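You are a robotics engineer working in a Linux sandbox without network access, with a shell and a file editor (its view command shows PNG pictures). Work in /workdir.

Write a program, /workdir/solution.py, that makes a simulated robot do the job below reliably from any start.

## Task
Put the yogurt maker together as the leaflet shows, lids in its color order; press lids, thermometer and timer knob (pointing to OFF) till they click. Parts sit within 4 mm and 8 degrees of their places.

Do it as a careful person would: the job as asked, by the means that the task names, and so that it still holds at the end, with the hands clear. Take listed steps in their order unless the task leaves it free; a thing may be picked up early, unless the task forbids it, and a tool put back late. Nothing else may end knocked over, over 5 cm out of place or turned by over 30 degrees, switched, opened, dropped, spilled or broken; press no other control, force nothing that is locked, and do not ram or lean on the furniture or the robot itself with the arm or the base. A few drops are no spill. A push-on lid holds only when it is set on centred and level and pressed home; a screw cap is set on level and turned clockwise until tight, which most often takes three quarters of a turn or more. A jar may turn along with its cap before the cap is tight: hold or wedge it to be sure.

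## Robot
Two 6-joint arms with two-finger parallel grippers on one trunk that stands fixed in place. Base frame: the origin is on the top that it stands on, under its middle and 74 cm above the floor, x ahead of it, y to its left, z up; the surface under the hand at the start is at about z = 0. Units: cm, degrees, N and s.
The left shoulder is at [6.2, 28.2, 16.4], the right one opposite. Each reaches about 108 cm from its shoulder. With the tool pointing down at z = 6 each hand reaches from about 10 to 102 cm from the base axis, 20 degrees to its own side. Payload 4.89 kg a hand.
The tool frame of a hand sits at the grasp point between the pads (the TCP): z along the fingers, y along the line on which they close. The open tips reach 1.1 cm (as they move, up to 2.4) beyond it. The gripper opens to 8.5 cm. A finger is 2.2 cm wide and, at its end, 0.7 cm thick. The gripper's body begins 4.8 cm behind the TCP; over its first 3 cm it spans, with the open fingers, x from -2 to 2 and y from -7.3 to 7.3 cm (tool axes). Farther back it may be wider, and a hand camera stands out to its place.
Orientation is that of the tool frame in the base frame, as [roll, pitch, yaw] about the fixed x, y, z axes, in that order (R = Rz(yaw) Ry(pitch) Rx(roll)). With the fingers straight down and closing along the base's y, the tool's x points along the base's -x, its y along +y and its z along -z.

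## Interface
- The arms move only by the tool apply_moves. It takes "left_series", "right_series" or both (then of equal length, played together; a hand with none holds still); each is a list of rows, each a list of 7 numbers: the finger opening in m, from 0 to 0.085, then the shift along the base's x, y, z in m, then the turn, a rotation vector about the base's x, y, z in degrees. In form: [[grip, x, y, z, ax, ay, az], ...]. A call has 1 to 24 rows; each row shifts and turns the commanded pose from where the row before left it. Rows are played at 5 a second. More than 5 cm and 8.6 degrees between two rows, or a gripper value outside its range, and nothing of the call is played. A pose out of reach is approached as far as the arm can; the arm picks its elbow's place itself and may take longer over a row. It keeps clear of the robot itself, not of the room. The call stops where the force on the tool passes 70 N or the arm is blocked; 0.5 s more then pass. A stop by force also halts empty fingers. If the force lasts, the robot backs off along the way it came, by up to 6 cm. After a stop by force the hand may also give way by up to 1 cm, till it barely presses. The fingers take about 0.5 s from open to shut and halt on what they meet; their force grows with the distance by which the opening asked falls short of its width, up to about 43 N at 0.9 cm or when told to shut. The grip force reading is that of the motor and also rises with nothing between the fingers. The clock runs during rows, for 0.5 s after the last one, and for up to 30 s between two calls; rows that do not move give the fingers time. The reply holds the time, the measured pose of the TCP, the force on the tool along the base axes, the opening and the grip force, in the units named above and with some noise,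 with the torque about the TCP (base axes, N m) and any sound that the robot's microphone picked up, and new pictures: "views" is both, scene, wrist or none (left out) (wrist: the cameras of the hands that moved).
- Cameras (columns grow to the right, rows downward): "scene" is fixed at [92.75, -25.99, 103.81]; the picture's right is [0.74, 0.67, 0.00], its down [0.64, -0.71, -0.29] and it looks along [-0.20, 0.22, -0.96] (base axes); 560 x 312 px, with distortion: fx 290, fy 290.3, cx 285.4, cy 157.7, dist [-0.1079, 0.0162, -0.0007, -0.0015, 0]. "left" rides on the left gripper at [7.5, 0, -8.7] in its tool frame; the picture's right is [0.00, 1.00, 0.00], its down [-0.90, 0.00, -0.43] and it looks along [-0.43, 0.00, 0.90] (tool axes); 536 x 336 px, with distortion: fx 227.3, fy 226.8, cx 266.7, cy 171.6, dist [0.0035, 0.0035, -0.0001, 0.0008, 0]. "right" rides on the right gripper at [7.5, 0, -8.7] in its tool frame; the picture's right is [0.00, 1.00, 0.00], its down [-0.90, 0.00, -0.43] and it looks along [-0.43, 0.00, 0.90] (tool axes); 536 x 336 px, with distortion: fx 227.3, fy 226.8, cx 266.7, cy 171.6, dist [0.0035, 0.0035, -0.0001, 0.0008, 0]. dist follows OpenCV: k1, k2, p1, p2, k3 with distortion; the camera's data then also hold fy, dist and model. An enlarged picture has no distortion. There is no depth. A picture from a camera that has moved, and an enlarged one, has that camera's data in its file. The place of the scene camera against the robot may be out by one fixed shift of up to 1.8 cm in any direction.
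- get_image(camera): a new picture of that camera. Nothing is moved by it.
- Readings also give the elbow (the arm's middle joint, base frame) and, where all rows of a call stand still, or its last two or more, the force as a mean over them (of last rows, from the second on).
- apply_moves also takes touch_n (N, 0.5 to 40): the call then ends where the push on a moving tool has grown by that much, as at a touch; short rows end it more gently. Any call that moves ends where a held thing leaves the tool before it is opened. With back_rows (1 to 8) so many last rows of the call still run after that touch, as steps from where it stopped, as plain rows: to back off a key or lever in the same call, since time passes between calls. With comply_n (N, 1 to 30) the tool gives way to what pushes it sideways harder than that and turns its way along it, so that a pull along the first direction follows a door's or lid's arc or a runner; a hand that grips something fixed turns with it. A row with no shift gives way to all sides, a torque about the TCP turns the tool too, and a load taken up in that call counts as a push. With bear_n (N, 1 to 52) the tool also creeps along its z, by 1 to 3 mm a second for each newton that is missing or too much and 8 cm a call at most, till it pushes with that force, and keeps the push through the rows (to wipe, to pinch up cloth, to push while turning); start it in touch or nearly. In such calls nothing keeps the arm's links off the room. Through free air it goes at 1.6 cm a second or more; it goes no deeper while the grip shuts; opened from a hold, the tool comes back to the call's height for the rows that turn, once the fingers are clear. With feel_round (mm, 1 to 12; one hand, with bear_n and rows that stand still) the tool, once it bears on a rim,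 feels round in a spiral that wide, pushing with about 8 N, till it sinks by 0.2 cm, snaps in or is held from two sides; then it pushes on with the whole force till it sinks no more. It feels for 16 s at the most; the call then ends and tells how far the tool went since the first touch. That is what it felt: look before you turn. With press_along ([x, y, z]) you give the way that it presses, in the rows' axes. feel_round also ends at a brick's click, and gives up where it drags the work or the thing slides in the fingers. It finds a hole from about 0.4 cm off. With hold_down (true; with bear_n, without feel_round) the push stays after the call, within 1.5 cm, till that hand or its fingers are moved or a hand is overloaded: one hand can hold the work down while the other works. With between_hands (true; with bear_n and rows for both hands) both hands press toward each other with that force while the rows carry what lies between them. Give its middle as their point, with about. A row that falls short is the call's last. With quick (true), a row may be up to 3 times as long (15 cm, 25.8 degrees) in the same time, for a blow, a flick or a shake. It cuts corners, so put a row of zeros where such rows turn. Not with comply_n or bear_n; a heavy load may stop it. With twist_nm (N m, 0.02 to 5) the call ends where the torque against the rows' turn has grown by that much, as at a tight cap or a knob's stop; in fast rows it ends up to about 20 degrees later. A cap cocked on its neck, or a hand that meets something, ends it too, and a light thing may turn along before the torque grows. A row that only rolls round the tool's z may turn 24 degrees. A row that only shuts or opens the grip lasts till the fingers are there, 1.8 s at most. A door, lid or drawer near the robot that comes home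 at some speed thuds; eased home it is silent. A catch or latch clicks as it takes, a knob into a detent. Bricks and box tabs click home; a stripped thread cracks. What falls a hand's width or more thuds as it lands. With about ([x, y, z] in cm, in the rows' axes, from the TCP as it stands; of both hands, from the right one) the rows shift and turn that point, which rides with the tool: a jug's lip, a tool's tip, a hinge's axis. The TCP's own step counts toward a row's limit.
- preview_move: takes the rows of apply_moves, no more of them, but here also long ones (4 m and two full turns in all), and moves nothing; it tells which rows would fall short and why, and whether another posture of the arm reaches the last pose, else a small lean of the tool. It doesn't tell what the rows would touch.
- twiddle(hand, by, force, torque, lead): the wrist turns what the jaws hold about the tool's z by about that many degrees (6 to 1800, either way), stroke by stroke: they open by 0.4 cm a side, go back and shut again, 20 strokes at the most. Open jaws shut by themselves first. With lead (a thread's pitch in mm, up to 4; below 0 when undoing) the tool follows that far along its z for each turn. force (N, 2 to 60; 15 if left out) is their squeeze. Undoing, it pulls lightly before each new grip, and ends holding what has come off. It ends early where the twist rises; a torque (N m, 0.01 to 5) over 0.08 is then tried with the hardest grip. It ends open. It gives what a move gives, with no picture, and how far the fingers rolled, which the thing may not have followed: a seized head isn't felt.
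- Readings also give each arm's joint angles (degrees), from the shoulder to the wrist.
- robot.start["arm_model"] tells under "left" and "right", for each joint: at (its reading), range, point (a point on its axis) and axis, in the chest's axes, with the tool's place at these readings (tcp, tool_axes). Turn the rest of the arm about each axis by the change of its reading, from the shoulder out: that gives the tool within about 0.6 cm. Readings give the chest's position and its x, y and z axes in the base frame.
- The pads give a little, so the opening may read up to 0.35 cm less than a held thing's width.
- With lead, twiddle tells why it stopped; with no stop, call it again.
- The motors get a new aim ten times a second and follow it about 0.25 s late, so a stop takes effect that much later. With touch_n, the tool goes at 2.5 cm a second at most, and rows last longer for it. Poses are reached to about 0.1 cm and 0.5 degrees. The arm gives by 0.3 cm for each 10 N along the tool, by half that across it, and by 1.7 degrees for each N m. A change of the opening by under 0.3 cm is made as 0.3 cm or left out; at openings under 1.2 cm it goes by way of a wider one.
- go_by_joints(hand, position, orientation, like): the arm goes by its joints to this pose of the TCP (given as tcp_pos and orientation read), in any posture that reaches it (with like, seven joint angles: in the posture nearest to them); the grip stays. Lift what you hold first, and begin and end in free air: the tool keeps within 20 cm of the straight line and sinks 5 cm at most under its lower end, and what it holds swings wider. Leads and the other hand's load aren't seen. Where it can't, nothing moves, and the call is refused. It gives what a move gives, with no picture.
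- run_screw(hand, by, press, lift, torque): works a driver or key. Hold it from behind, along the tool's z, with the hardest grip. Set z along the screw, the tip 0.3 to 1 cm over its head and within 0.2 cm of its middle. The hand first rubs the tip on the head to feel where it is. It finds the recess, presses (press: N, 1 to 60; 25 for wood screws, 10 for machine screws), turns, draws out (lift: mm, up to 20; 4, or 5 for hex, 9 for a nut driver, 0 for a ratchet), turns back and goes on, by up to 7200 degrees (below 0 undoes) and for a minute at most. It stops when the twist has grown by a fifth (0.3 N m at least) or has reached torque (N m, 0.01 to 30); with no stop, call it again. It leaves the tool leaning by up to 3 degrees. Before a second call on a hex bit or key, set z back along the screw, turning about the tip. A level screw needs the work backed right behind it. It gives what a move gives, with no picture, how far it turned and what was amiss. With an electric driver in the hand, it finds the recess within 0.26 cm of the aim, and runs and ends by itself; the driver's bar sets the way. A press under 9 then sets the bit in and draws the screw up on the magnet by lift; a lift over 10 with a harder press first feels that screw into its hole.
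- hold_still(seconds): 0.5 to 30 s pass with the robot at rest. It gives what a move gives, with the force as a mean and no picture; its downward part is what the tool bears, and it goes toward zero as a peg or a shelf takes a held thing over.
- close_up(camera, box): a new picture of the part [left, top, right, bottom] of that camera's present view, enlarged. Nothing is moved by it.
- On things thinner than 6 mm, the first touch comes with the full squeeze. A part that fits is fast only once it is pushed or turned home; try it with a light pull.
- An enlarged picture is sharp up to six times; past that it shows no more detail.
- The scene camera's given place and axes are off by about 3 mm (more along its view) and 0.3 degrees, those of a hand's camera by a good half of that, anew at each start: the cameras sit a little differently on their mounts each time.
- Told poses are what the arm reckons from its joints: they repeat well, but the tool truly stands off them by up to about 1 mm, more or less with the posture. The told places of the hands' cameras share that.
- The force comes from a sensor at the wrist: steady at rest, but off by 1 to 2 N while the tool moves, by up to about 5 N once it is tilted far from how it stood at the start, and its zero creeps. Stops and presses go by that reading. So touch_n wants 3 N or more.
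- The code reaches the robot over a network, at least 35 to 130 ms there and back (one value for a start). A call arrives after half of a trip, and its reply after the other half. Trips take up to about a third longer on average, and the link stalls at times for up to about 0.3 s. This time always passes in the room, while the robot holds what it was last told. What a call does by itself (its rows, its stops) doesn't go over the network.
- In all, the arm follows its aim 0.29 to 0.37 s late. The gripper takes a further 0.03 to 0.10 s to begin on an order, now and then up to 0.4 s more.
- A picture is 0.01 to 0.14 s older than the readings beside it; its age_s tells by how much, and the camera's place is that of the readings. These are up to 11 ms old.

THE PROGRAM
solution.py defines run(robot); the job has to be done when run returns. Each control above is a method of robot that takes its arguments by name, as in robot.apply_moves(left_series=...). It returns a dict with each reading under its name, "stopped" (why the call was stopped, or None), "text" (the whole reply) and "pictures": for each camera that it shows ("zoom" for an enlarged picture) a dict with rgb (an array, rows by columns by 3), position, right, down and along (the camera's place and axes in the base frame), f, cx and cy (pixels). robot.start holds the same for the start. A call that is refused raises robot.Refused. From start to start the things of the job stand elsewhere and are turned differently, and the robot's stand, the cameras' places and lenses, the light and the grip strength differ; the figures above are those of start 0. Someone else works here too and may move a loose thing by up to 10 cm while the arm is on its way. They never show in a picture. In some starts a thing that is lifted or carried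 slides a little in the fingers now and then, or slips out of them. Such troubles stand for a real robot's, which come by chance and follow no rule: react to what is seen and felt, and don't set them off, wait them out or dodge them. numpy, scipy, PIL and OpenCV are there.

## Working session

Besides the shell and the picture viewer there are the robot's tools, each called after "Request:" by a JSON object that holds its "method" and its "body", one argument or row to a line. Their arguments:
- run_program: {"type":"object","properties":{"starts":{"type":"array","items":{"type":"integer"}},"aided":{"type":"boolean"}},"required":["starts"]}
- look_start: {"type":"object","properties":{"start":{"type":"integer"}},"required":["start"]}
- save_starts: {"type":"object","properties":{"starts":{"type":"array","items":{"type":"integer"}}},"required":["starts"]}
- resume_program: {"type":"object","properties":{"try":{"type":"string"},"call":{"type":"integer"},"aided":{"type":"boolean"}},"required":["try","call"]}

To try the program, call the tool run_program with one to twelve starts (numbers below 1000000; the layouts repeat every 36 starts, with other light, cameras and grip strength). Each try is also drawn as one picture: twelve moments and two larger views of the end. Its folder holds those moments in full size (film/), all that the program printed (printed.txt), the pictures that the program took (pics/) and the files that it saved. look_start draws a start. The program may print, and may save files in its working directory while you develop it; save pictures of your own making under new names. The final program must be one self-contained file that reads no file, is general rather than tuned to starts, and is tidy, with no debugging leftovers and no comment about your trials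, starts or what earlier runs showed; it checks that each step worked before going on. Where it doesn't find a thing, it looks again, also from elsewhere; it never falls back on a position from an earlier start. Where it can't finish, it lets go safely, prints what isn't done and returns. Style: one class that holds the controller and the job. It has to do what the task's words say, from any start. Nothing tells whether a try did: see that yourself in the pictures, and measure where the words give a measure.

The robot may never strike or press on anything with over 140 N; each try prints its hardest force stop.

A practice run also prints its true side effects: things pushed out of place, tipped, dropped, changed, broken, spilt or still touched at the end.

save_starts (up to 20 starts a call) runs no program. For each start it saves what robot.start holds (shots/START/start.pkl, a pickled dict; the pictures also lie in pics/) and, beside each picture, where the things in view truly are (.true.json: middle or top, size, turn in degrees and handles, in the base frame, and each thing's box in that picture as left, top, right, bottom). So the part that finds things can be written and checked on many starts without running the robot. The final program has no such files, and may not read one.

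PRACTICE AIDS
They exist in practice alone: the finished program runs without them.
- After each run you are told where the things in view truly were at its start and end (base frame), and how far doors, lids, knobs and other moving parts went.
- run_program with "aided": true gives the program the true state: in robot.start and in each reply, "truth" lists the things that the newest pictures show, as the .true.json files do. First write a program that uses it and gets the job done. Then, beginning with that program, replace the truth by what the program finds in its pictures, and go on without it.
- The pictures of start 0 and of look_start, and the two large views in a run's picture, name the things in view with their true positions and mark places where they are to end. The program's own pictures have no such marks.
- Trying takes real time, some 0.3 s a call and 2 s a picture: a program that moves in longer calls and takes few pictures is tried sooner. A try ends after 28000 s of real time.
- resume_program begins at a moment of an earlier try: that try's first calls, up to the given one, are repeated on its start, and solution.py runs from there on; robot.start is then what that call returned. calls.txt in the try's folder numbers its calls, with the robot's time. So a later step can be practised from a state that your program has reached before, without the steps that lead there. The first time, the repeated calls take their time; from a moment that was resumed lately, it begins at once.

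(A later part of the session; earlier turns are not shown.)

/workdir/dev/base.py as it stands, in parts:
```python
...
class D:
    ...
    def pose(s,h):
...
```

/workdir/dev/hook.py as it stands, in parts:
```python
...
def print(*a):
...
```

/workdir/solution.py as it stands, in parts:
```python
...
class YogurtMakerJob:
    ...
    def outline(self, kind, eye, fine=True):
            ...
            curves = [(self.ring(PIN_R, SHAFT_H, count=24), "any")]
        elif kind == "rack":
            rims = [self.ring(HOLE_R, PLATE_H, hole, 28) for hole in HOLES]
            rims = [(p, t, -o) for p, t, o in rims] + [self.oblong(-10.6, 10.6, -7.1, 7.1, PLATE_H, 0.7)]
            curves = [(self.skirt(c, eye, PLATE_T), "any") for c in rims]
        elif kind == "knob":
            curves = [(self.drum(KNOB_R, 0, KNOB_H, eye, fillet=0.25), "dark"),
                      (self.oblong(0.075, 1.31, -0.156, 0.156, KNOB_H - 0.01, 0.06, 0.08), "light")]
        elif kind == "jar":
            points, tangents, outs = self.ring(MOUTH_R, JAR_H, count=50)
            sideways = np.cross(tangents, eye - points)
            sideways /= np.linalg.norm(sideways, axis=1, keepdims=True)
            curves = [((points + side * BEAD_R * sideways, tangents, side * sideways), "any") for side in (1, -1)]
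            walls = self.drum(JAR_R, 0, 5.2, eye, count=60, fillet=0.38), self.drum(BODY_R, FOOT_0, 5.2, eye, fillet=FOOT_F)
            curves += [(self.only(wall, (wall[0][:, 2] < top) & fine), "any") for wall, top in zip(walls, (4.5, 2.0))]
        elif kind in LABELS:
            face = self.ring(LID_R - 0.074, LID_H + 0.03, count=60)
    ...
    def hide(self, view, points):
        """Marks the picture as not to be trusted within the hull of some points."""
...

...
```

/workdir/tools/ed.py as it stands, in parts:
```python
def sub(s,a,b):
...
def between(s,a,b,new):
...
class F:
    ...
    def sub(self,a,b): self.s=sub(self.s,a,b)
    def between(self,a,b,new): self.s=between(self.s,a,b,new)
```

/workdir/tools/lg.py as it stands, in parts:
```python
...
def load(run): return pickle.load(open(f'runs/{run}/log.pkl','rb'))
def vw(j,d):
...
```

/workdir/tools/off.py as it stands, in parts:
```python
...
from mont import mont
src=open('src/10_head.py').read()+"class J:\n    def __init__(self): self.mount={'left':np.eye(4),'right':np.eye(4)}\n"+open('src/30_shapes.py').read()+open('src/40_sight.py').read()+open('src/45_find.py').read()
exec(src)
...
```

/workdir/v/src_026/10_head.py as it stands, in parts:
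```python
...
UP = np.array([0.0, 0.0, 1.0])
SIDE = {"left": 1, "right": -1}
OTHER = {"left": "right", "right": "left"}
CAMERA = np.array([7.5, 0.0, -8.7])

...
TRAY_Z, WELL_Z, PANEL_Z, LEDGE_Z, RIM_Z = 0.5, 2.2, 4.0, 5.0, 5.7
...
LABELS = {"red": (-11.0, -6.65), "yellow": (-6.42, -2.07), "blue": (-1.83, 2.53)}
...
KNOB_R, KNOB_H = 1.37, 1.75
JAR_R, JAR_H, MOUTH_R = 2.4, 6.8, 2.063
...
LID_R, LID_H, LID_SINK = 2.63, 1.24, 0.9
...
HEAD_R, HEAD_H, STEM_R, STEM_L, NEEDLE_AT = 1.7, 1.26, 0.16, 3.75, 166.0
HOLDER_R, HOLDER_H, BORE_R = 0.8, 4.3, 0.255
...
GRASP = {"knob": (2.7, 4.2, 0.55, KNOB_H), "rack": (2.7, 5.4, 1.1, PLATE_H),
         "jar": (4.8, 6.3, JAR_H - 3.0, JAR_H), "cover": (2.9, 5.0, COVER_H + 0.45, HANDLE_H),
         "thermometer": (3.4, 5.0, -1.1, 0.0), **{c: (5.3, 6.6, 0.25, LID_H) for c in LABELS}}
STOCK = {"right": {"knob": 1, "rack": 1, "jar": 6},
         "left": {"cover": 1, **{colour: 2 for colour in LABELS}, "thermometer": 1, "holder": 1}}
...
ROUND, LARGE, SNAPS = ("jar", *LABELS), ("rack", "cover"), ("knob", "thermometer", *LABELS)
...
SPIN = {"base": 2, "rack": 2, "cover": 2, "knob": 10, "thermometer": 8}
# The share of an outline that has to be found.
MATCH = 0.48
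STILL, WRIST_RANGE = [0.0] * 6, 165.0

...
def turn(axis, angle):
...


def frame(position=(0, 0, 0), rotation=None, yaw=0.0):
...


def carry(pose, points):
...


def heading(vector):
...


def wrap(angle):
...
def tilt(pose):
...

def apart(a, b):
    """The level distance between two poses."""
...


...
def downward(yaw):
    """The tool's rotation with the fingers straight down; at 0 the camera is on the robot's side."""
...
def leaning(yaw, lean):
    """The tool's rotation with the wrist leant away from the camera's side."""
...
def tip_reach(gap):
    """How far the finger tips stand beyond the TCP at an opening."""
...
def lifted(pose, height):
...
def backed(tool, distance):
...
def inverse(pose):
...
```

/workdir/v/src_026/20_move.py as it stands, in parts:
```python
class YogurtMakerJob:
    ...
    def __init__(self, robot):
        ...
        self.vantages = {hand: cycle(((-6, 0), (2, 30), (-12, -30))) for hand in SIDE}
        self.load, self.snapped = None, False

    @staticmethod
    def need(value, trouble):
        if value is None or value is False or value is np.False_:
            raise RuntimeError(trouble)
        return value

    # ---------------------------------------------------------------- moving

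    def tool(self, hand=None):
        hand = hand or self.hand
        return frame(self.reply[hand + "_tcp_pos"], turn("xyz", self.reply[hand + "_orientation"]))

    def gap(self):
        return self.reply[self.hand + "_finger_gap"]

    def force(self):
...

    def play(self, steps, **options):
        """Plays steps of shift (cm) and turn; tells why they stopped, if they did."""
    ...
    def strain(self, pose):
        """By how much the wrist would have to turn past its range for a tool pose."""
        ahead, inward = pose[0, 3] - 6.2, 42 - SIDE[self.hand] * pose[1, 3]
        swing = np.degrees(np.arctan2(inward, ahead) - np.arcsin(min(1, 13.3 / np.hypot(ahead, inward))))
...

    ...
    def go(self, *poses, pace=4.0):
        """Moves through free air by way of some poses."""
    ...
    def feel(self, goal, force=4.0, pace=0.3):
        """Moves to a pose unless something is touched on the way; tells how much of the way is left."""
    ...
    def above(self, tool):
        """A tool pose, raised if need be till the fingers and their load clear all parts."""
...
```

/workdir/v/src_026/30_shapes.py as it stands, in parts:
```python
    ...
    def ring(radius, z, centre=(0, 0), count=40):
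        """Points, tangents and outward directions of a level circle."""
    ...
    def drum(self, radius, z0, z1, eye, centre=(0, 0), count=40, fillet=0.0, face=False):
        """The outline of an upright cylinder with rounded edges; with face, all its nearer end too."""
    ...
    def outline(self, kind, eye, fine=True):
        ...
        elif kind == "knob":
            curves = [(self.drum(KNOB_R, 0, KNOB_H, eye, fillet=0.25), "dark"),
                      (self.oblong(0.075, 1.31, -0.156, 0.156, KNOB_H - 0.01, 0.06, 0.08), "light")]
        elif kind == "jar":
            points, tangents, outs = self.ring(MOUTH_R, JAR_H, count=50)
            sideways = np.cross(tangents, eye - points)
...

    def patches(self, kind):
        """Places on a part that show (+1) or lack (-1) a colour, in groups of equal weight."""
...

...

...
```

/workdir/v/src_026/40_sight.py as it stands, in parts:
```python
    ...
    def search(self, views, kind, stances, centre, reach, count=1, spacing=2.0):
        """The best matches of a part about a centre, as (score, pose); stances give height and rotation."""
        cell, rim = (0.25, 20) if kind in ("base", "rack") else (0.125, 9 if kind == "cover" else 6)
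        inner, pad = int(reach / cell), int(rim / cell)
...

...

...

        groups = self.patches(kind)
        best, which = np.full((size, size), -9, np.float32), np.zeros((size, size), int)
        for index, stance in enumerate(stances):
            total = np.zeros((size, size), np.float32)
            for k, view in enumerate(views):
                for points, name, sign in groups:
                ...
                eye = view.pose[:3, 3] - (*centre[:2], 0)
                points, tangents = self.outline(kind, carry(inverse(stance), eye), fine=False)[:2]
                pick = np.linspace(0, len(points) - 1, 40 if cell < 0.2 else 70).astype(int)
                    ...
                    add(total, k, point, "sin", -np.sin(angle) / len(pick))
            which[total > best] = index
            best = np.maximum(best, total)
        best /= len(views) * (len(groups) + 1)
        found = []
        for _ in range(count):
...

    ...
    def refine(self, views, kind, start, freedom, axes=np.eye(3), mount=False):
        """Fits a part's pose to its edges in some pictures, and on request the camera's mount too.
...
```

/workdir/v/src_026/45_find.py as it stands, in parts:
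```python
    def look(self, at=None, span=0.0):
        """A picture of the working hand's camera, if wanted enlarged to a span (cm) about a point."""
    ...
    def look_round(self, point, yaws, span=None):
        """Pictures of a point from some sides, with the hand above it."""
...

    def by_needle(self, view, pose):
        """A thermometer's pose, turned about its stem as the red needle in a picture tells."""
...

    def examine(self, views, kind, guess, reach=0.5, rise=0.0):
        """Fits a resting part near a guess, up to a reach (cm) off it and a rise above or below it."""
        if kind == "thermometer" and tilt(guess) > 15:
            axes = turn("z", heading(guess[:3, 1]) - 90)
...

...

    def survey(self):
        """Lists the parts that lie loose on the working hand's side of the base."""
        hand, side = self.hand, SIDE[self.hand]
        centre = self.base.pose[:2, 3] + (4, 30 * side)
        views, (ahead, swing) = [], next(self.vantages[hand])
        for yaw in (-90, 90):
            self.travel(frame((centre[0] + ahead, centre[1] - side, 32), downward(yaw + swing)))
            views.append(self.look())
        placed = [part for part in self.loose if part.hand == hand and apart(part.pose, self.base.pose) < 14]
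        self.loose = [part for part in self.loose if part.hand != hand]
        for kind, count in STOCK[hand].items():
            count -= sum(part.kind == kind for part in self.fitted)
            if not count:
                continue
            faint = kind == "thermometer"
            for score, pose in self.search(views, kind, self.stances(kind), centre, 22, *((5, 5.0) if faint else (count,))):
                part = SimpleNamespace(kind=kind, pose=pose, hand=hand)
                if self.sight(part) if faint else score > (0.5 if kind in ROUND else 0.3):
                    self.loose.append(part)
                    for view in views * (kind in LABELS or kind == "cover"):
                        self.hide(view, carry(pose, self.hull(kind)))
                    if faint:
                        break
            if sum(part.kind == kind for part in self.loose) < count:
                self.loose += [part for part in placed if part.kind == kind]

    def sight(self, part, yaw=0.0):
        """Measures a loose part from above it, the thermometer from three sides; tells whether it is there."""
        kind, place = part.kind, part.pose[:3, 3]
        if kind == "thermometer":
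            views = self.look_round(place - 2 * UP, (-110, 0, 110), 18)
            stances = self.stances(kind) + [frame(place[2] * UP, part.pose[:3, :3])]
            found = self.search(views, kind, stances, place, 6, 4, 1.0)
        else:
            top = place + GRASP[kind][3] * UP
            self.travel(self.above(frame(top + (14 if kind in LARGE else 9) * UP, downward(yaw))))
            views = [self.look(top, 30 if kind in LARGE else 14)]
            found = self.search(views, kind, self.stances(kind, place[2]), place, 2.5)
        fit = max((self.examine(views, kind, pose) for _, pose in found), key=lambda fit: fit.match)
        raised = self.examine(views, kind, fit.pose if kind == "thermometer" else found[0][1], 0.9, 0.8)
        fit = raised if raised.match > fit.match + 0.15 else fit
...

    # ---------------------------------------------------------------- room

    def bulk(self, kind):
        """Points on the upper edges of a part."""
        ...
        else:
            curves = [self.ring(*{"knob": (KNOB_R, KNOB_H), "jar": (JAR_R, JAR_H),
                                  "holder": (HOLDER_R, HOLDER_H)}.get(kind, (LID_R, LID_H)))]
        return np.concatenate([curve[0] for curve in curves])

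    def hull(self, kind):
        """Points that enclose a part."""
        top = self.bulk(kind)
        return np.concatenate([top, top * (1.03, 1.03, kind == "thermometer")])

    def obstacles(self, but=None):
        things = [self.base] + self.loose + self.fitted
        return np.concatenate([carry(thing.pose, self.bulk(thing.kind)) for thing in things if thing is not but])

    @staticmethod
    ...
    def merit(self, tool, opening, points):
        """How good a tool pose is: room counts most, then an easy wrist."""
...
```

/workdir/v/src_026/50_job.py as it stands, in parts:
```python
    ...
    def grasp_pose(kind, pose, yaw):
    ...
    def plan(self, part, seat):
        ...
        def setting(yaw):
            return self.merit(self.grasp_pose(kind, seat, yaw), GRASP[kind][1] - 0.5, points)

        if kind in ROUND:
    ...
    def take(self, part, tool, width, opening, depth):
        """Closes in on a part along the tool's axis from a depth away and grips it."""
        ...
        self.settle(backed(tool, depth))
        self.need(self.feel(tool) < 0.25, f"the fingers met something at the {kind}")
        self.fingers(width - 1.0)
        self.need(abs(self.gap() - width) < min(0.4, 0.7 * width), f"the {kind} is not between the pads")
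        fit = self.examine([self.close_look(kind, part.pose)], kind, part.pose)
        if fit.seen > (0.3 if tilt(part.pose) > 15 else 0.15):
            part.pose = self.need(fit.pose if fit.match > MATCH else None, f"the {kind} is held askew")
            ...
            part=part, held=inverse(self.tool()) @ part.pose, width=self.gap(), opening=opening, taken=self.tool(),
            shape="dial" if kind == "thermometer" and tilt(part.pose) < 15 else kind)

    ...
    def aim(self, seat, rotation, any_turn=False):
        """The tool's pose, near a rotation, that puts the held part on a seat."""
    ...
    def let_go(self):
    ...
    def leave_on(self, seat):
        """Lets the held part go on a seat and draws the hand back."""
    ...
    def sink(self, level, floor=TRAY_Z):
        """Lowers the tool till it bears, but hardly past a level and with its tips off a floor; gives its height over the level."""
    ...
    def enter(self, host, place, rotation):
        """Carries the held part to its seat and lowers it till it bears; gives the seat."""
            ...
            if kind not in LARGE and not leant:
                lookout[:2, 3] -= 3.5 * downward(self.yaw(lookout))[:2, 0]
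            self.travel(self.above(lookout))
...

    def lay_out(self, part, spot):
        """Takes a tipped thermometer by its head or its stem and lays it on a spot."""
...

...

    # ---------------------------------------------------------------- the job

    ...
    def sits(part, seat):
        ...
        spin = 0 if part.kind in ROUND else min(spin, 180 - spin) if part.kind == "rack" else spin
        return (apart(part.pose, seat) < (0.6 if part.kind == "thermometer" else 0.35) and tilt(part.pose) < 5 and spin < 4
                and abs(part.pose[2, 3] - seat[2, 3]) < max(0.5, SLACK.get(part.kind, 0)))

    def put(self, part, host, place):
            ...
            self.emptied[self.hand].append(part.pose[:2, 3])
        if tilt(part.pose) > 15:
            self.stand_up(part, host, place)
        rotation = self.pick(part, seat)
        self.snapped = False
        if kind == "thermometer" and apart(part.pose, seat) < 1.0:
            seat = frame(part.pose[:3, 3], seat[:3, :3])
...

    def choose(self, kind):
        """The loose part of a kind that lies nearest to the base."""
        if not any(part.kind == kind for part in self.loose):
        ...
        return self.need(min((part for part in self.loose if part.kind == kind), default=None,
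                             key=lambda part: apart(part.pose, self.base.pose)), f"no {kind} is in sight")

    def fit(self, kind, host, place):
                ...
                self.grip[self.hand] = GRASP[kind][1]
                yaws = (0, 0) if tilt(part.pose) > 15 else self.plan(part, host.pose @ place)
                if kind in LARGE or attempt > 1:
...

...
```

View /workdir/v/a.png

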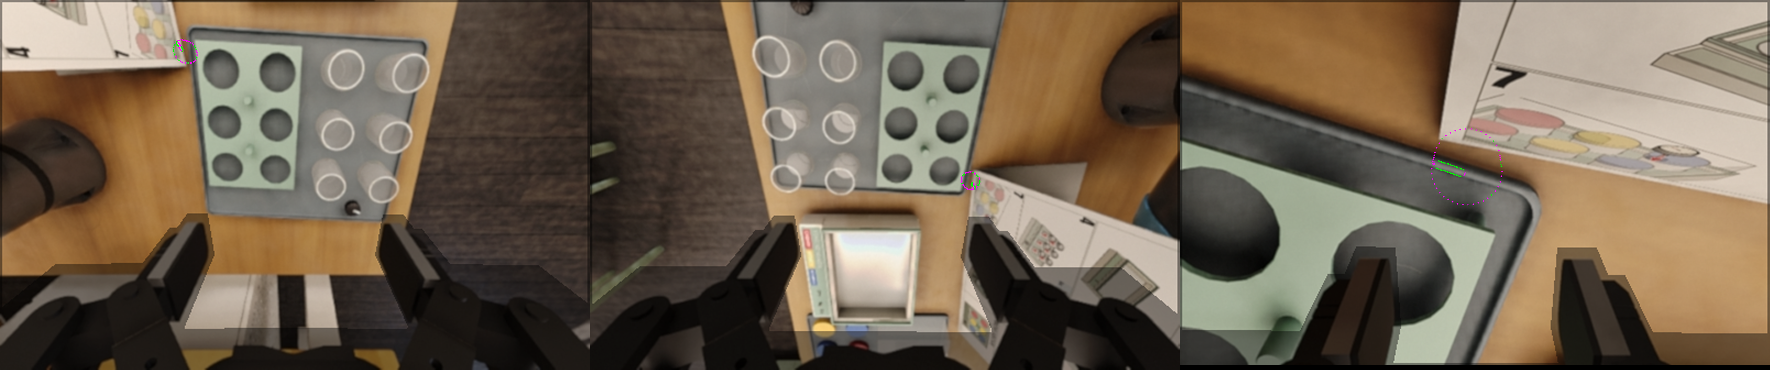

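```bash
cd /workdir && cat > /tmp/e.py <<'E'
exec(open('tools/ed.py').read())
with F('src/10_head.py') as f:
    f.sub('''# The share of an outline that has to be found.
MATCH = 0.48
''','''# Parts that can be stood up again: the radius that they lie on, the heading that they are
# laid out in, and the places on their axes where they may be held, with their widths there.
TIPPED = {"jar": (JAR_R, 0, [(3.7, 2 * JAR_R)]),
          "thermometer": (HEAD_R, 90, [(-0.6, 2 * HEAD_R), (-0.2, 2 * HEAD_R), (-2.8, 2 * STEM_R), (-3.6, 2 * STEM_R)])}
# The share of an outline that has to be found, and the share that leaves no doubt.
MATCH, SURE = 0.48, 0.77
''')
    f.sub('''def apart(a, b):''','''def tipped(pose):
    return tilt(pose) > 15


def apart(a, b):''')
with F('src/30_shapes.py') as f:
    f.sub('self.drum(KNOB_R, 0, KNOB_H, eye, fillet=0.25)','self.drum(KNOB_R, 0, KNOB_H, eye, count=60, fillet=0.25)')
    f.sub('def patches(self, kind):','def patches(self, kind, lying):')
    f.sub('''        if kind == "jar":
            return [(self.ring(MOUTH_R, JAR_H, count=28)''','''        if kind == "jar" and lying:
            return [(self.ring(MOUTH_R, JAR_H, count=20)[0], "line", 1),
                    (np.concatenate([self.ring(1.2, z, count=4)[0] for z in (1, 3, 5)]), "glass", 1)]
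        if kind == "jar":
            return [(self.ring(MOUTH_R, JAR_H, count=28)''')
with F('src/40_sight.py') as f:
    f.sub('''                                       "spot":''','''                                       "glass": (8.0, cv2.MORPH_TOPHAT, 0.03, 0.15),
                                       "spot":''')
    f.sub('''        groups = self.patches(kind)
''','')
    f.sub('''            total = np.zeros((size, size), np.float32)
''','''            total, groups = np.zeros((size, size), np.float32), self.patches(kind, tipped(stance))
''')
    f.sub('fine=False)[:2]','fine=tipped(stance))[:2]')
    f.sub('''            which[total > best] = index
''','''            total /= len(views) * (len(groups) + 1)
            which[total > best] = index
''')
    f.sub('''        best /= len(views) * (len(groups) + 1)
''','')
E
python3 /tmp/e.py; cat > tools/t16.py <<'E'
import sys,collections; sys.argv=['x']
exec(open('tools/lg.py').read())
j=J(); E=load('022_start12'); ims=[]
st=[frame((0,0,TRAY_Z+JAR_R),turn('z',a)@turn('y',90)) for a in np.arange(0,360,7.5)]
for e in [e for e in E if e['what']=='search-survey' and e['index'] in(66,76,78)][1:]:
    V=[vw(j,d) for d in e['views']]; t=time.time()
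    F=j.search(V,'jar',st,(67.7,-42),22,4,5.0); print(e['index'],round(time.time()-t,1))
    for s,p in F:
        f=j.refine(V,'jar',p,(.9,.9,.8,0,10,8),turn('z',heading(p[:3,1])-90))
        print('  %.2f'%s,carry(p,(0,0,3.4)),round(heading(p[:3,2])),'fit %.2f'%f.match,carry(f.pose,(0,0,3.4)),round(heading(f.pose[:3,2])),round(tilt(f.pose)))
print([t for t in e['views'][0]['truth'] if t['tilt']>20 and 'jar' in t['name']])
E
python3 tools/t16.py
```

```text
Traceback (most recent call last):
  File "/workdir/tools/t16.py", line 7, in <module>
    F=j.search(V,'jar',st,(67.7,-42),22,4,5.0); print(e['index'],round(time.time()-t,1))
  File "<string>", line 411, in search
  File "<string>", line 403, in add
ValueError: operands could not be broadcast together with shapes (353,353) (353,347) (353,353) 
```

```bash
cd /workdir && sed -i 's/9 if kind == "cover" else 6/9 if kind in ("cover", "jar") else 6/' src/40_sight.py && python3 tools/t16.py
```

```text
66 4.1
  0.39 [ 75.88 -25.13   2.9 ] 98 fit 0.48 [ 76.03 -24.27   2.67] 95 97
  0.39 [ 68.5  -52.89   2.9 ] -68 fit 0.67 [ 68.59 -53.01   2.93] -70 90
  0.39 [ 79.42 -21.37   2.9 ] 165 fit 0.40 [ 79.75 -21.22   3.45] 174 93
  0.30 [ 75.39 -50.93   2.9 ] 53 fit 0.36 [ 75.84 -51.1    3.27] 53 95
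76 3.3
  0.37 [ 79.29 -21.5    2.9 ] 165 fit 0.41 [ 79.96 -21.12   3.09] 172 96
  0.36 [ 75.63 -25.38   2.9 ] 98 fit 0.47 [ 75.7  -24.33   2.66] 91 95
  0.35 [ 88.63 -45.25   2.9 ] -98 fit 0.37 [ 88.71 -44.23   1.17] -100 80
  0.35 [ 68.5  -52.89   2.9 ] -68 fit 0.67 [ 68.58 -53.03   2.92] -70 90
78 3.6
  0.38 [ 75.2  -25.35   2.9 ] 90 fit 0.48 [ 74.89 -24.32   2.39] 80 90
  0.36 [ 79.7  -20.93   2.9 ] 172 fit 0.39 [ 80.07 -21.01   2.77] 173 93
  0.33 [ 68.5  -52.89   2.9 ] -68 fit 0.66 [ 68.6  -53.03   2.91] -70 90
  0.32 [ 77.8  -23.85   2.9 ] 135 fit 0.38 [ 77.03 -24.25   2.08] 128 86
[{'name': 'yogurt jar', 'centre': [68.6, -53.1, 2.9], 'size': [4.8, 4.8, 6.8], 'yaw': 20.0, 'tilt': 90, 'foot_top_z': [-0.1, 5.9]}]
```

```bash
cd /workdir && cat > /tmp/e.py <<'E'
exec(open('tools/ed.py').read())
with F('src/20_move.py') as f:
    f.sub('self.load, self.snapped = None, False','self.load, self.snapped, self.snags = None, False, []')
with F('src/45_find.py') as f:
    f.between('    @staticmethod\n    def stances','    def by_needle','''    @staticmethod
    def stances(kind, z=TRAY_Z):
        """The ways in which a part may stand on a surface; the thermometer stands in its holder."""
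        span, step = {"base": (360, 3), "rack": (180, 3), "cover": (360, 2.5), "knob": (360, 12)}.get(kind, (1, 1))
        z += (HOLDER_H + HEAD_H - 0.1) * (kind == "thermometer")
        return [frame((0, 0, z), yaw=yaw) for yaw in np.arange(0, span, step)]

    def tumbles(self, kind):
        """The ways in which a part may stand or lie on its tray."""
        rests = {"thermometer": ((90, HEAD_R), (68, 2.05), (145, 0.5), (180, 0.0)), "jar": ((90, JAR_R),)}
        return self.stances(kind) + [
            frame((0, 0, TRAY_Z + height), turn("z", yaw) @ turn("y", lean))
            for lean, height in rests.get(kind, ()) for yaw in np.arange(0, 360, {145: 15, 180: 360}.get(lean, 7.5))]

''')
    f.sub('if kind == "thermometer" and tilt(guess) > 15:','if tipped(guess):')
    f.between('    def survey(self):','    # ---------------------------------------------------------------- room','''    def survey(self):
        """Lists the parts that lie loose on the working hand's side of the base, each time from other places."""
        hand = self.hand
        centre = self.base.pose[:2, 3] + (4, 30 * SIDE[hand])
        views, (ahead, swing) = [], next(self.vantages[hand])
        for way in (-1, 1):
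            self.travel(frame((centre[0] + ahead, centre[1] - 4 * way, 32), downward(90 * way + swing)))
            views.append(self.look())
            self.hide(views[-1], carry(self.base.pose, self.hull("base")))
        placed = [part for part in self.loose if part.hand == hand and apart(part.pose, self.base.pose) < 14]
        self.loose = [part for part in self.loose if part.hand != hand]

        def missing(kind):
            return STOCK[hand][kind] - sum(part.kind == kind for part in self.loose + self.fitted)

        def note(part):
            self.loose.append(part)
            for view in views:
                self.hide(view, carry(part.pose, self.hull(part.kind)))

        for kind in STOCK[hand]:
            if kind != "thermometer":
                for score, pose in self.search(views, kind, self.stances(kind), centre, 22, missing(kind)):
                    if score > (0.35 if kind == "holder" else 0.6):
                        note(SimpleNamespace(kind=kind, pose=pose, hand=hand))
        for part in placed:
            if missing(part.kind) and self.sight(part):
                note(part)
        for kind in STOCK[hand]:
            if missing(kind) and kind != "holder":
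                poses = [pose for _, pose in self.search(views, kind, self.tumbles(kind), centre, 22, 6, 5.0)]
                if kind != "thermometer":
                    poses.sort(key=lambda pose: -self.examine(views, kind, pose, 0.9, 0.8).match)
                for part in (SimpleNamespace(kind=kind, pose=pose, hand=hand) for pose in poses[:4]):
                    if missing(kind) and self.sight(part) and all(apart(part.pose, other.pose) > 2 for other in self.loose if other.kind == kind):
                        note(part)

    def sight(self, part, yaw=0.0):
        """Measures a loose part from above, in doubt from three sides; tells whether it is there."""
        kind, place, fit = part.kind, part.pose[:3, 3], None
        if kind != "thermometer" and not tipped(part.pose):
            top = place + GRASP[kind][3] * UP
            self.travel(self.above(frame(top + (14 if kind in LARGE else 9) * UP, downward(yaw))))
            views = [self.look(top, 30 if kind in LARGE else 14)]
            fit = self.examine(views, kind, self.search(views, kind, self.stances(kind, place[2]), place, 2.5)[0][1])
        if fit is None or 0.33 < fit.match < SURE:
            middle = carry(part.pose, self.hull(kind).mean(0))
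            views = self.look_round(middle - UP, (-110, 0, 110), 30 if kind in LARGE else 18)
            stances = self.tumbles(kind) + [frame(place[2] * UP, part.pose[:3, :3])]
            found = self.search(views, kind, stances, place, 6 if kind == "thermometer" else 3.5, 4, 1.0)
            fit = max((self.examine(views, kind, pose) for _, pose in found), key=lambda fit: fit.match)
            raised = self.examine(views, kind, fit.pose, 0.9, 0.8)
            fit = raised if raised.match > fit.match + 0.1 else fit
        if fit.match > MATCH:
            part.pose = fit.pose
        return fit.match > MATCH

''')
    f.sub('''        else:
            curves = [self.ring(*{"knob": (KNOB_R, KNOB_H), "jar": (JAR_R, JAR_H),
                                  "holder": (HOLDER_R, HOLDER_H)}.get(kind, (LID_R, LID_H)))]
''','''        elif kind == "jar":
            curves = [self.ring(JAR_R, z) for z in np.linspace(0, JAR_H, 6)]
        else:
            curves = [self.ring(*{"knob": (KNOB_R, KNOB_H), "holder": (HOLDER_R, HOLDER_H)}.get(kind, (LID_R, LID_H)))]
''')
    f.sub('''        return np.concatenate([top, top * (1.03, 1.03, kind == "thermometer")])''','''        return top if kind in TIPPED else np.concatenate([top, top * (1.03, 1.03, 0)])''')
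    f.sub('''        things = [self.base] + self.loose + self.fitted
        return np.concatenate([carry(thing.pose, self.bulk(thing.kind)) for thing in things if thing is not but])
''','''        things = [thing for thing in [self.base] + self.loose + self.fitted if thing is not but]
        return np.concatenate([carry(thing.pose, self.bulk(thing.kind)) for thing in things] + self.snags)
''')
with F('src/50_job.py') as f:
    f.sub('''            return self.merit(self.grasp_pose(kind, seat, yaw), GRASP[kind][1] - 0.5, points)
''','''            tool = self.grasp_pose(kind, seat, yaw)
            stretch = apart(tool @ frame((-LOOKOUT, 0, 0)), frame((*ARM_AXIS * (1, SIDE[self.hand]), 0))) - 84
            return self.merit(tool, GRASP[kind][1] - 0.5, points) - 0.3 * max(0.0, stretch)
''')
    f.sub('lookout[:2, 3] -= 3.5 *','lookout[:2, 3] -= LOOKOUT *')
    f.sub('''        self.need(self.feel(tool) < 0.25, f"the fingers met something at the {kind}")
''','''        if self.feel(tool) > 0.25:
            self.snags.append(carry(self.tool(), [(0, side * (opening / 2 + 0.4), tip_reach(opening)) for side in (-1, 1)]))
            raise RuntimeError(f"the fingers met something at the {kind}")
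''')
    f.sub('(0.3 if tilt(part.pose) > 15 else 0.15)','(0.3 if tipped(part.pose) else 0.15)')
    f.sub('and tilt(part.pose) < 15 else kind','and not tipped(part.pose) else kind')
    f.between('    def lay_out(self','    # ---------------------------------------------------------------- the job','''    def set_down(self, spot, goal):
        """Sets the held part on a free spot, which a tool pose puts it on."""
        part = self.load.part
        self.go(lifted(self.tool(), 2.5), pace=0.7)
        self.travel(lifted(goal, 1.5))
        self.sink(goal[2, 3])
        self.let_go()
        part.pose = spot
        self.go(backed(self.tool(), 5))
        self.need(self.sight(part), f"the {part.kind} is not where it was set down")

    def lay_out(self, part, spot):
        """Takes a tipped part from above and lays it on a spot."""
        points, move = self.obstacles(part), spot @ inverse(part.pose)
        along, lean = heading(part.pose[:3, 1]) - 90, (tilt(part.pose) - 90) / 2
        ways = [(frame(carry(part.pose, (0, 0, z)) - (tip_reach(width) - 0.6) * turned[:, 2], turned), width)
                for z, width in TIPPED[part.kind][2] if lean < 10 or z < -HEAD_H
                for turned in (leaning(along, lean), leaning(along + 180, -lean))]
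        tool, width = max(ways, key=lambda way: way[1] / 10 + sum(
            self.merit(pose, way[1] + 1.2, points) for pose in (way[0], move @ way[0])))
        self.take(part, tool, width, width + 1.2, 4.5)
        self.set_down(spot, spot @ inverse(self.load.held))

    def stand_up(self, part, host, place):
        """Takes a tipped part with a leaning hand; stands a jar on its tray, the thermometer in the grommet."""
        points, emptied = self.obstacles(part), self.emptied[self.hand]
        radius, towards, ((z, width), *_) = TIPPED[part.kind]
        free = max([np.mean(emptied, 0), *emptied], key=lambda xy: min(7.0, np.linalg.norm(points[:, :2] - xy, axis=1).min()))
        spot = frame((*free, TRAY_Z + radius), turn("z", towards) @ turn("y", 90)) @ frame(-z * UP)
        if apart(part.pose, spot) > 3 or abs(wrap(heading(part.pose[:3, 2]) - towards)) > 30 or tilt(part.pose) > 100:
            self.lay_out(part, spot)
        turned = leaning(heading(part.pose[:3, 2]), 45)
        middle = carry(part.pose, z * UP) + 0.15 * UP
        self.take(part, frame(middle - (tip_reach(width) - 1.1) * turned[:, 2], turned), width, width + 1.6, radius + 2.3)
        if part.kind == "jar":
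            spot = frame((*free, TRAY_Z))
            self.set_down(spot, self.aim(spot, leaning(0, -45)))
        else:
            seat = lifted(host.pose @ place, 1.5)
            rotation = max((leaning(yaw, -45) for yaw in np.arange(-150, 151, 30)),
                           key=lambda r: self.merit(self.aim(seat, r, True), 5.0, points) + r[1, 0])
            self.leave_on(self.enter(host, place, rotation))
            self.need(self.sight(part), "the thermometer is not in the grommet")
        self.need(not tipped(part.pose), f"the {part.kind} does not stand")

''')
    f.sub('''        if tilt(part.pose) > 15:
            self.stand_up''','''        if tipped(part.pose):
            self.stand_up''')
    f.sub('yaws = (0, 0) if tilt(part.pose) > 15 else','yaws = (0, 0) if tipped(part.pose) else')
    f.sub('"""The loose part of a kind that lies nearest to the base."""','"""The loose part of a kind that is nearest to the base; tipped ones come last."""')
    f.sub('key=lambda part: apart(part.pose, self.base.pose)), f"no','key=lambda part: (tipped(part.pose), apart(part.pose, self.base.pose))), f"no')
    f.sub('(0.6 if part.kind == "thermometer" else 0.35)','(0.6 if part.kind in ("thermometer", *LABELS) else 0.35)')
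    f.sub('''        self.snapped = False
        for attempt''','''        self.snapped, self.snags = False, []
        for attempt''')
with F('src/10_head.py') as f:
    f.sub('CAMERA = np.array([7.5, 0.0, -8.7])','ARM_AXIS = np.array([6.2, 42.0])')
    f.sub('STILL, WRIST_RANGE = [0.0] * 6, 165.0','# How far beyond a seat the hand stops to see it past its load.\nLOOKOUT = 3.5\nSTILL, WRIST_RANGE = [0.0] * 6, 165.0')
    f.sub('"right": {"knob": 1, "rack": 1, "jar": 6}','"right": {"rack": 1, "jar": 6, "knob": 1}')
with F('src/20_move.py') as f:
    f.sub('ahead, inward = pose[0, 3] - 6.2, 42 - SIDE[self.hand] * pose[1, 3]','ahead, inward = pose[0, 3] - ARM_AXIS[0], ARM_AXIS[1] - SIDE[self.hand] * pose[1, 3]')
E
python3 /tmp/e.py; grep -n "CAMERA\b" src/*.py
cat > dev/slip.py <<'E'

# ---- staged drops (practice only): the fingers open early in the first carry of chosen parts
_Job2 = YogurtMakerJob
class YogurtMakerJob(_Job2):
    drops = None
    def travel(self, goal):
        if self.drops is None: self.drops, self.rng = list(DROPS), np.random.default_rng(int(abs(self.base.pose[0, 3] * 1000 + self.tool()[1, 3] * 100)))
        if self.load and self.load.part.kind in self.drops and sys._getframe(1).f_code.co_name == "enter" and not tipped(self.load.part.pose) and not getattr(self, "just", False):
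            kind = self.load.part.kind; self.drops.remove(kind); self.just = True
            a, b = self.above(self.tool()), self.above(goal)
            steps = self.steps(self.tool(), a, 4.0) + [STILL] * GAP; k = len(steps) + int(self.rng.integers(*WHEN)); steps = (steps + self.steps(a, b, 4.0))[:k + 2]
            rows = [[(self.grip[self.hand] if i < k else self.load.width + 0.5) / 100, *(float(x) / 100 for x in s[:3]), *map(float, s[3:])] for i, s in enumerate(steps)]
            self.reply = self.robot.apply_moves(**{self.hand + "_series": rows}); print(f"STAGED drop of {kind} c{self.robot.calls}")
            self.play([STILL] * 3)
        super().travel(goal)
    def fit(self, *a):
        self.just = False
        if a[0] == UNTIL: raise RuntimeError("practice ends here")
        return super().fit(*a)
E
cat > dev/d1.py <<'E'
DROPS, WHEN, GAP, UNTIL = ["jar"] * 6, (-1, 2), 1, "red"
E
./x.sh "dev/slip.py dev/d1.py"; python3 -c "import ast;ast.parse(open('solution.py').read())"
```

```text
(no output)
```

Request:
{"method": "run_program", "body": {
  "starts": [20,22],
  "aided": true
}}

```text
start 20: the program ran to its end; ended at 587 s after 280 calls; force stops 0; side effects: none; picture: runs/027_start20/film.png
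truly, at the start (base frame, cm): yogurt maker base middle [66.2, -1.9, 2.9], turned 88.0 degrees; jar rack middle [54.6, -29.1, 2.8], turned 89.0 degrees; yogurt jar middle [75.0, -37.1, 3.9], turned 89.0 degrees; yogurt jar middle [67.1, -37.1, 3.9], turned 89.0 degrees; yogurt jar middle [75.0, -29.2, 3.9], turned 89.0 degrees; yogurt jar middle [67.1, -29.2, 3.9], turned 89.0 degrees; yogurt jar middle [75.1, -21.3, 3.9], turned 89.0 degrees; yogurt jar middle [67.6, -20.2, 3.9], turned 8.0 degrees; clear cover middle [54.3, 27.0, 4.4], turned 90.0 degrees; red jar lid middle [67.2, 26.0, 1.1], turned 90.0 degrees; red jar lid middle [75.0, 34.0, 1.1], turned 90.0 degrees; yellow jar lid middle [75.0, 18.0, 1.1], turned 90.0 degrees; yellow jar lid middle [67.2, 34.0, 1.1], turned 90.0 degrees; blue jar lid middle [75.0, 26.0, 1.1], turned 90.0 degrees; blue jar lid middle [67.2, 18.0, 1.1], turned 90.0 degrees; dial thermometer middle [72.3, 40.8, 3.4], turned 90.0 degrees
truly, at the end (base frame, cm): yogurt maker base middle [66.2, -1.9, 2.9], turned 88.0 degrees; jar rack middle [63.8, -9.4, 6.2], turned 88.0 degrees; yogurt jar middle [74.9, -37.1, 3.9], turned 89.0 degrees; yogurt jar middle [67.0, -37.1, 3.9], turned 89.0 degrees; yogurt jar middle [75.0, -29.2, 3.9], turned 89.0 degrees; yogurt jar middle [67.1, -29.2, 3.9], turned 89.0 degrees; yogurt jar middle [75.1, -21.3, 3.9], turned 89.0 degrees; yogurt jar middle [66.9, -20.5, 3.9], turned 2.0 degrees; clear cover middle [54.3, 27.0, 4.4], turned 90.0 degrees; red jar lid middle [67.2, 26.0, 1.1], turned 90.0 degrees; red jar lid middle [75.0, 34.0, 1.1], turned 90.0 degrees; yellow jar lid middle [75.0, 18.0, 1.1], turned 90.0 degrees; yellow jar lid middle [67.2, 34.0, 1.1], turned 90.0 degrees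; blue jar lid middle [75.0, 26.0, 1.1], turned 90.0 degrees; blue jar lid middle [67.2, 18.0, 1.1], turned 90.0 degrees; dial thermometer middle [72.3, 40.8, 3.4], turned 90.0 degrees
Trying again: the rack is not where it was
SLID rack c99 [ 0.04 -0.01 -0.17] [-0.  -0.  -0.5] gap 2.69
SPIRAL c105 ["right joints allow a turn about the tool's z of: [240.0, -110.0]", 'the right tool went since the first touch: [0.12, -0.04, -0.74]', 'stopped in row 3 (right hand): it sank and bears again, or is held from two sides; the commanded pose is now the measured one']
STOP c105 184.6 stopped in row 3 (right hand): it sank and bears again, or is held from two sides; the commanded pose is now the measured one
Trying again: the rack has slid in the fingers
SPIRAL c140 ["right joints allow a turn about the tool's z of: [240.0, -110.0]", 'the right tool went since the first touch: [0.13, -0.51, -0.13]']
Trying again: the rack is not where it was
NOT SIGHTED rack c150
NOT SIGHTED rack c163
NOT SIGHTED rack c165
NOT SIGHTED rack c167
NOT SIGHTED rack c169
NOT SIGHTED rack c171
NOT SIGHTED rack c187
NOT SIGHTED rack c189
NOT SIGHTED rack c191
NOT SIGHTED rack c193
NOT SIGHTED jar c208
NOT SIGHTED jar c215
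NOT SIGHTED jar c222
Trying again: no rack is in sight
NOT SIGHTED rack c232
NOT SIGHTED rack c234
NOT SIGHTED rack c236
NOT SIGHTED rack c238
NOT SIGHTED jar c244
Trying again: no rack is in sight
NOT SIGHTED rack c262
NOT SIGHTED rack c264
NOT SIGHTED rack c266
NOT SIGHTED rack c268
Trying again: no rack is in sight
Not finished: gave up on the rack. Not fitted: rack, jar, jar, jar, jar, jar, jar, cover, red, red, yellow, yellow, blue, blue, thermometer.

start 22: the program ran to its end; ended at 1271 s after 621 calls; force stops 0; side effects: none; picture: runs/027_start22/film.png
truly, at the start (base frame, cm): yogurt maker base middle [52.5, -11.8, 2.9], turned 89.0 degrees; jar rack middle [38.3, -39.5, 2.8], turned 91.0 degrees; yogurt jar middle [58.8, -47.1, 3.9], turned 91.0 degrees; yogurt jar middle [50.9, -47.2, 3.9], turned 91.0 degrees; yogurt jar middle [58.7, -39.2, 3.9], turned 91.0 degrees; yogurt jar middle [50.8, -39.3, 3.9], turned 91.0 degrees; yogurt jar middle [58.6, -31.3, 3.9], turned 91.0 degrees; yogurt jar middle [50.7, -31.4, 3.9], turned 91.0 degrees; clear cover middle [39.3, 17.0, 4.4], turned 90.0 degrees; red jar lid middle [52.2, 16.0, 1.1], turned 90.0 degrees; red jar lid middle [60.0, 24.0, 1.1], turned 90.0 degrees; yellow jar lid middle [60.0, 8.0, 1.1], turned 90.0 degrees; yellow jar lid middle [52.2, 24.0, 1.1], turned 90.0 degrees; blue jar lid middle [60.0, 16.0, 1.1], turned 90.0 degrees; blue jar lid middle [52.2, 8.0, 1.1], turned 90.0 degrees; dial thermometer middle [57.3, 30.8, 3.4], turned 90.0 degrees
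truly, at the end (base frame, cm): yogurt maker base middle [52.5, -11.7, 2.9], turned 89.0 degrees; jar rack middle [50.3, -11.7, 4.5], turned -92.0 degrees; yogurt jar middle [54.1, -36.9, 2.9], turned 89.0 degrees; yogurt jar middle [46.5, -11.5, 5.6], turned 90.0 degrees; yogurt jar middle [54.2, -11.8, 5.6], turned 80.0 degrees; yogurt jar middle [53.9, -19.2, 5.6], turned 92.0 degrees; yogurt jar middle [59.3, -28.7, 4.3], turned 97.0 degrees; yogurt jar middle [46.3, -18.6, 5.6], turned 96.0 degrees; clear cover middle [39.3, 17.0, 4.4], turned 90.0 degrees; red jar lid middle [52.2, 16.0, 1.1], turned 90.0 degrees; red jar lid middle [60.0, 24.0, 1.1], turned 90.0 degrees; yellow jar lid middle [60.0, 8.0, 1.1], turned 90.0 degrees; yellow jar lid middle [52.2, 24.0, 1.1], turned 90.0 degrees; blue jar lid middle [60.0, 16.0, 1.1], turned 90.0 degrees; blue jar lid middle [52.2, 8.0, 1.1], turned 90.0 degrees; dial thermometer middle [57.3, 30.8, 3.4], turned 90.0 degrees
 bears again, or is held from two sides; the commanded pose is now the measured one']
STOP c48 95.3 stopped in row 3 (right hand): it sank and bears again, or is held from two sides; the commanded pose is now the measured one
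SLID rack c82 [0.14 0.04 0.07] [ 0.   -0.    0.05] gap 2.67
STAGED drop of jar c101
Trying again: the jar slipped out of the fingers
NOT SIGHTED jar c106
HEARD c148 252.4 ['heard: thud']
STAGED drop of jar c148
Trying again: the jar slipped out of the fingers
NOT SIGHTED jar c159
NOT SIGHTED jar c173
NOT SIGHTED jar c181
NOT SIGHTED jar c189
NOT SIGHTED jar c196
Trying again: the jar is not where it was
NOT SIGHTED jar c232
NOT SIGHTED jar c245
NOT SIGHTED jar c252
NOT SIGHTED jar c259
NOT SIGHTED jar c266
HEARD c283 537.9 ['heard: thud']
STAGED drop of jar c283
Trying again: the jar slipped out of the fingers
Trying again: the jar is not where it was
HEARD c340 631.4 ['heard: thud']
STAGED drop of jar c340
Trying again: the jar slipped out of the fingers
NOT SIGHTED jar c345
NOT SIGHTED jar c360
NOT SIGHTED jar c374
NOT SIGHTED jar c381
NOT SIGHTED jar c388
NOT SIGHTED jar c395
STOP c408 787.5 stopped in row 5 (right hand): the held thing left the tool; the commanded pose is now the measured one
Trying again: the jar slipped out of the fingers
NOT SIGHTED jar c414
NOT SIGHTED jar c427
NOT SIGHTED jar c434
NOT SIGHTED jar c441
NOT SIGHTED jar c448
HEARD c485 944.7 ['heard: thud']
STAGED drop of jar c485
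Trying again: the jar slipped out of the fingers
NOT SIGHTED jar c490
NOT SIGHTED jar c512
NOT SIGHTED jar c532
NOT SIGHTED jar c539
NOT SIGHTED jar c547
STOP c579 1177.0 stopped in row 17 (right hand): the arm was blocked; the commanded pose is now the measured one
Trying again: the arm was stopped: stopped in row 17 (right hand): the arm was blocked; the commanded pose is now the measured one
STOP c590 1202.5 stopped in row 19 (right hand): the arm was blocked; the commanded pose is now the measured one
Trying again: the arm was stopped: stopped in row 19 (right hand): the arm was blocked; the commanded pose is now the measured one
STOP c601 1227.8 stopped in row 17 (right hand): the arm was blocked; the commanded pose is now the measured one
Trying again: the arm was stopped: stopped in row 17 (right hand): the arm was blocked; the commanded pose is now the measured one
Trying again: the fingers met something at the jar
Not finished: gave up on the jar. Not fitted: jar, jar, cover, red, red, yellow, yellow, blue, blue, thermometer.
```

```bash
cd /workdir && awk '/DONE knob/{f=1} f' runs/027_start20/log.txt | grep -v "search-survey jar" | head -52 | cut -c1-160
```

```text
DONE knob c66 t=113.4 in base [  7.41 -10.75   3.84]
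  #19 c68 search-check_base base at [64.24 -1.84  0.  ] yaw 87.0 tilt 0.0 m0.53 s0.00 err [ 0.18 -0.05 -0.05] yaw -1.0 truetilt 0
  #19 c68 check_base base at [63.99 -1.88  0.  ] yaw 87.7 tilt 0.0 m0.80 s0.75 err [-0.06 -0.06 -0.05] yaw -0.3 truetilt 0
  #19 c68 check_base base at [63.99 -1.88  0.  ] yaw 87.7 tilt 0.0 m0.80 s0.75 err [-0.06 -0.06 -0.05] yaw -0.3 truetilt 0
  #20 c70 search-sight rack at [ 54.71 -29.13   0.5 ] yaw 90.0 tilt 0.0 m0.90 s0.00 err [ 0.11 -0.03  0.  ] yaw 1.0 truetilt 0
  #20 c70 sight rack at [ 54.6  -29.14   0.5 ] yaw 89.5 tilt 0.0 m0.93 s0.88 err [ 0.   -0.04  0.  ] yaw 0.5 truetilt 0
TAKE rack c70 t=120.6 yaw 89 lean 0 room 3.26
  #21 c73 take rack at [ 54.55 -28.67   0.5 ] yaw 90.0 tilt 0.0 m0.18 s0.68 err [0.85 5.63 0.  ] yaw -0.0 truetilt 0
Trying again: the rack is not where it was
  #22 c77 search-check_base base at [64.24 -1.88  0.  ] yaw 87.0 tilt 0.0 m0.65 s0.00 err [ 0.19 -0.09 -0.05] yaw -1.0 truetilt 0
  #22 c77 check_base base at [63.98 -1.86  0.  ] yaw 87.6 tilt 0.0 m0.79 s0.69 err [-0.07 -0.05 -0.05] yaw -0.4 truetilt 0
  #22 c77 check_base base at [63.98 -1.86  0.  ] yaw 87.6 tilt 0.0 m0.79 s0.69 err [-0.07 -0.05 -0.05] yaw -0.4 truetilt 0
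  #23 c79 search-sight rack at [ 53.85 -27.14   0.5 ] yaw 90.0 tilt 0.0 m0.65 s0.00 err [0.15 7.16 0.  ] yaw 0.0 truetilt 0
  #23 c79 sight rack at [ 53.74 -27.1    0.5 ] yaw 89.7 tilt 0.0 m0.69 s0.86 err [0.04 7.2  0.  ] yaw -0.3 truetilt 0
  #26 c86 search-sight rack at [ 53.85 -27.14   0.5 ] yaw 90.0 tilt 0.0 m0.58 s0.00 err [0.15 7.16 0.  ] yaw 0.0 truetilt 0
  #26 c86 search-sight rack at [ 57.1  -30.39   0.5 ] yaw 0.0 tilt 0.0 m0.58 s0.00 err [3.4  3.91 0.  ] yaw -90.0 truetilt 0
  #26 c86 search-sight rack at [ 56.85 -31.39   0.5 ] yaw 174.0 tilt 0.0 m0.51 s0.00 err [ 3.15  2.91 -0.  ] yaw 84.0 truetilt 0
  #26 c86 search-sight rack at [ 52.85 -26.89   0.5 ] yaw 93.0 tilt 0.0 m0.48 s0.00 err [-0.85  7.41  0.  ] yaw 3.0 truetilt 0
  #26 c86 sight rack at [ 53.76 -27.12   0.5 ] yaw 89.8 tilt 0.0 m0.60 s0.88 err [0.06 7.18 0.  ] yaw -0.2 truetilt 0
  #26 c86 sight rack at [ 57.23 -30.83   0.5 ] yaw -0.2 tilt 0.0 m0.25 s0.90 err [3.53 3.47 0.  ] yaw -90.2 truetilt 0
  #26 c86 sight rack at [ 57.33 -31.06   0.5 ] yaw 174.9 tilt 0.0 m0.29 s0.89 err [3.63 3.24 0.  ] yaw 84.9 truetilt 0
  #26 c86 sight rack at [ 53.38 -26.96   0.5 ] yaw 92.6 tilt 0.0 m0.26 s0.88 err [-0.32  7.34  0.  ] yaw 2.6 truetilt 0
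  #26 c86 sight rack at [ 53.76 -27.12   0.58] yaw 89.7 tilt 0.0 m0.60 s0.88 err [0.06 7.18 0.08] yaw -0.3 truetilt 0
TAKE rack c86 t=152.4 yaw 90 lean 0 room 4.04
  #27 c89 take rack at [ 53.74 -27.13   0.5 ] yaw 89.7 tilt 0.0 m0.60 s0.67 err [0.04 7.17 0.  ] yaw -0.3 truetilt 0
  #28 c93 take rack at [ 53.72 -27.12   0.5 ] yaw 89.8 tilt 0.0 m0.69 s0.42 err [0.02 7.18 0.  ] yaw -0.2 truetilt 0
  gap 2.69 held [0.01 0.03 3.55]
  #29 c96 check_load rack at [64.01 -1.88  9.61] yaw 87.7 tilt 0.4 m0.83 s0.41 err [0.29 7.12 0.01] yaw -0.3 truetilt 0
  load [ 0.02 -0.01  0.  ] [-0. -0. -0.] gap 2.69
  #30 c99 check_load rack at [64.09 -1.86  6.51] yaw 87.7 tilt 0.4 m0.47 s0.42 err [ 0.29  7.15 -0.29] yaw -0.3 truetilt 2
  #30 c99 check_load rack at [64.08 -1.92  6.68] yaw 88.2 tilt 0.4 m0.55 s0.42 err [ 0.28  7.1  -0.12] yaw 0.2 truetilt 2
  #30 c99 check_load rack at [64.11 -1.95  6.45] yaw 87.8 tilt 2.3 m0.57 s0.42 err [ 0.31  7.14 -0.35] yaw -0.2 truetilt 2
SLID rack c99 [ 0.04 -0.01 -0.17] [-0.  -0.  -0.5] gap 2.69
  c104 sink left 1.38 F [0.3, 0.7, -1.1] T [-0.03, 0.04, 0.0]
SPIRAL c105 ["right joints allow a turn about the tool's z of: [240.0, -110.0]", 'the right tool went since the first touch: [0.12, -0.04, -0.74]', 'stopped in 
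STOP c105 184.6 stopped in row 3 (right hand): it sank and bears again, or is held from two sides; the commanded pose is now the measured one
  c106 sink left 0.58 F [0.3, 0.8, -0.1] T [-0.01, 0.0, 0.01]
  #31 c108 check_load rack at [63.95 -1.73  9.77] yaw 86.2 tilt 0.3 m0.29 s0.41 err [ 0.36  6.97 -1.23] yaw -0.8 truetilt 12
  #31 c108 check_load rack at [64.04 -1.45  9.22] yaw 88.4 tilt 0.3 m0.34 s0.45 err [ 0.45  7.26 -1.78] yaw 1.4 truetilt 12
  #31 c108 check_load rack at [63.86 -1.91  9.  ] yaw 87.0 tilt 10.7 m0.41 s0.47 err [ 0.29  7.21 -2.04] yaw 0.0 truetilt 12
Trying again: the rack has slid in the fingers
  c111 sink left 0.94 F [0.4, 0.9, -0.6] T [-0.06, 0.03, 0.0]
  #32 c116 search-check_base base at [64.23 -1.86  0.  ] yaw 87.0 tilt 0.0 m0.55 s0.00 err [ 0.18 -0.07 -0.05] yaw -1.0 truetilt 0
  #32 c116 check_base base at [63.98 -1.84  0.  ] yaw 87.7 tilt 0.0 m0.80 s0.76 err [-0.07 -0.03 -0.05] yaw -0.3 truetilt 0
  #32 c116 check_base base at [63.98 -1.84  0.  ] yaw 87.7 tilt 0.0 m0.80 s0.76 err [-0.07 -0.03 -0.05] yaw -0.3 truetilt 0
  #33 c118 search-sight rack at [ 53.97 -27.12   0.5 ] yaw 90.0 tilt 0.0 m0.66 s0.00 err [0.07 7.38 0.  ] yaw 0.0 truetilt 0
  #33 c118 sight rack at [ 53.87 -27.32   0.5 ] yaw 89.9 tilt 0.0 m0.67 s0.90 err [-0.03  7.18  0.  ] yaw -0.1 truetilt 0
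  #36 c125 search-sight rack at [ 53.72 -27.37   0.5 ] yaw 90.0 tilt 0.0 m0.57 s0.00 err [-0.18  7.13  0.  ] yaw 0.0 truetilt 0
  #36 c125 search-sight rack at [ 57.22 -30.62   0.5 ] yaw 0.0 tilt 0.0 m0.56 s0.00 err [3.32 3.88 0.  ] yaw -90.0 truetilt 0
  #36 c125 search-sight rack at [ 50.47 -30.62   0.5 ] yaw 0.0 tilt 0.0 m0.52 s0.00 err [-3.43  3.88  0.  ] yaw -90.0 truetilt 0
  #36 c125 search-sight rack at [ 54.72 -27.62   0.5 ] yaw 84.0 tilt 0.0 m0.44 s0.00 err [0.82 6.88 0.  ] yaw -6.0 truetilt 0
  #36 c125 sight rack at [ 53.89 -27.34   0.5 ] yaw 89.9 tilt 0.0 m0.60 s0.91 err [-0.01  7.16  0.  ] yaw -0.1 truetilt 0
```

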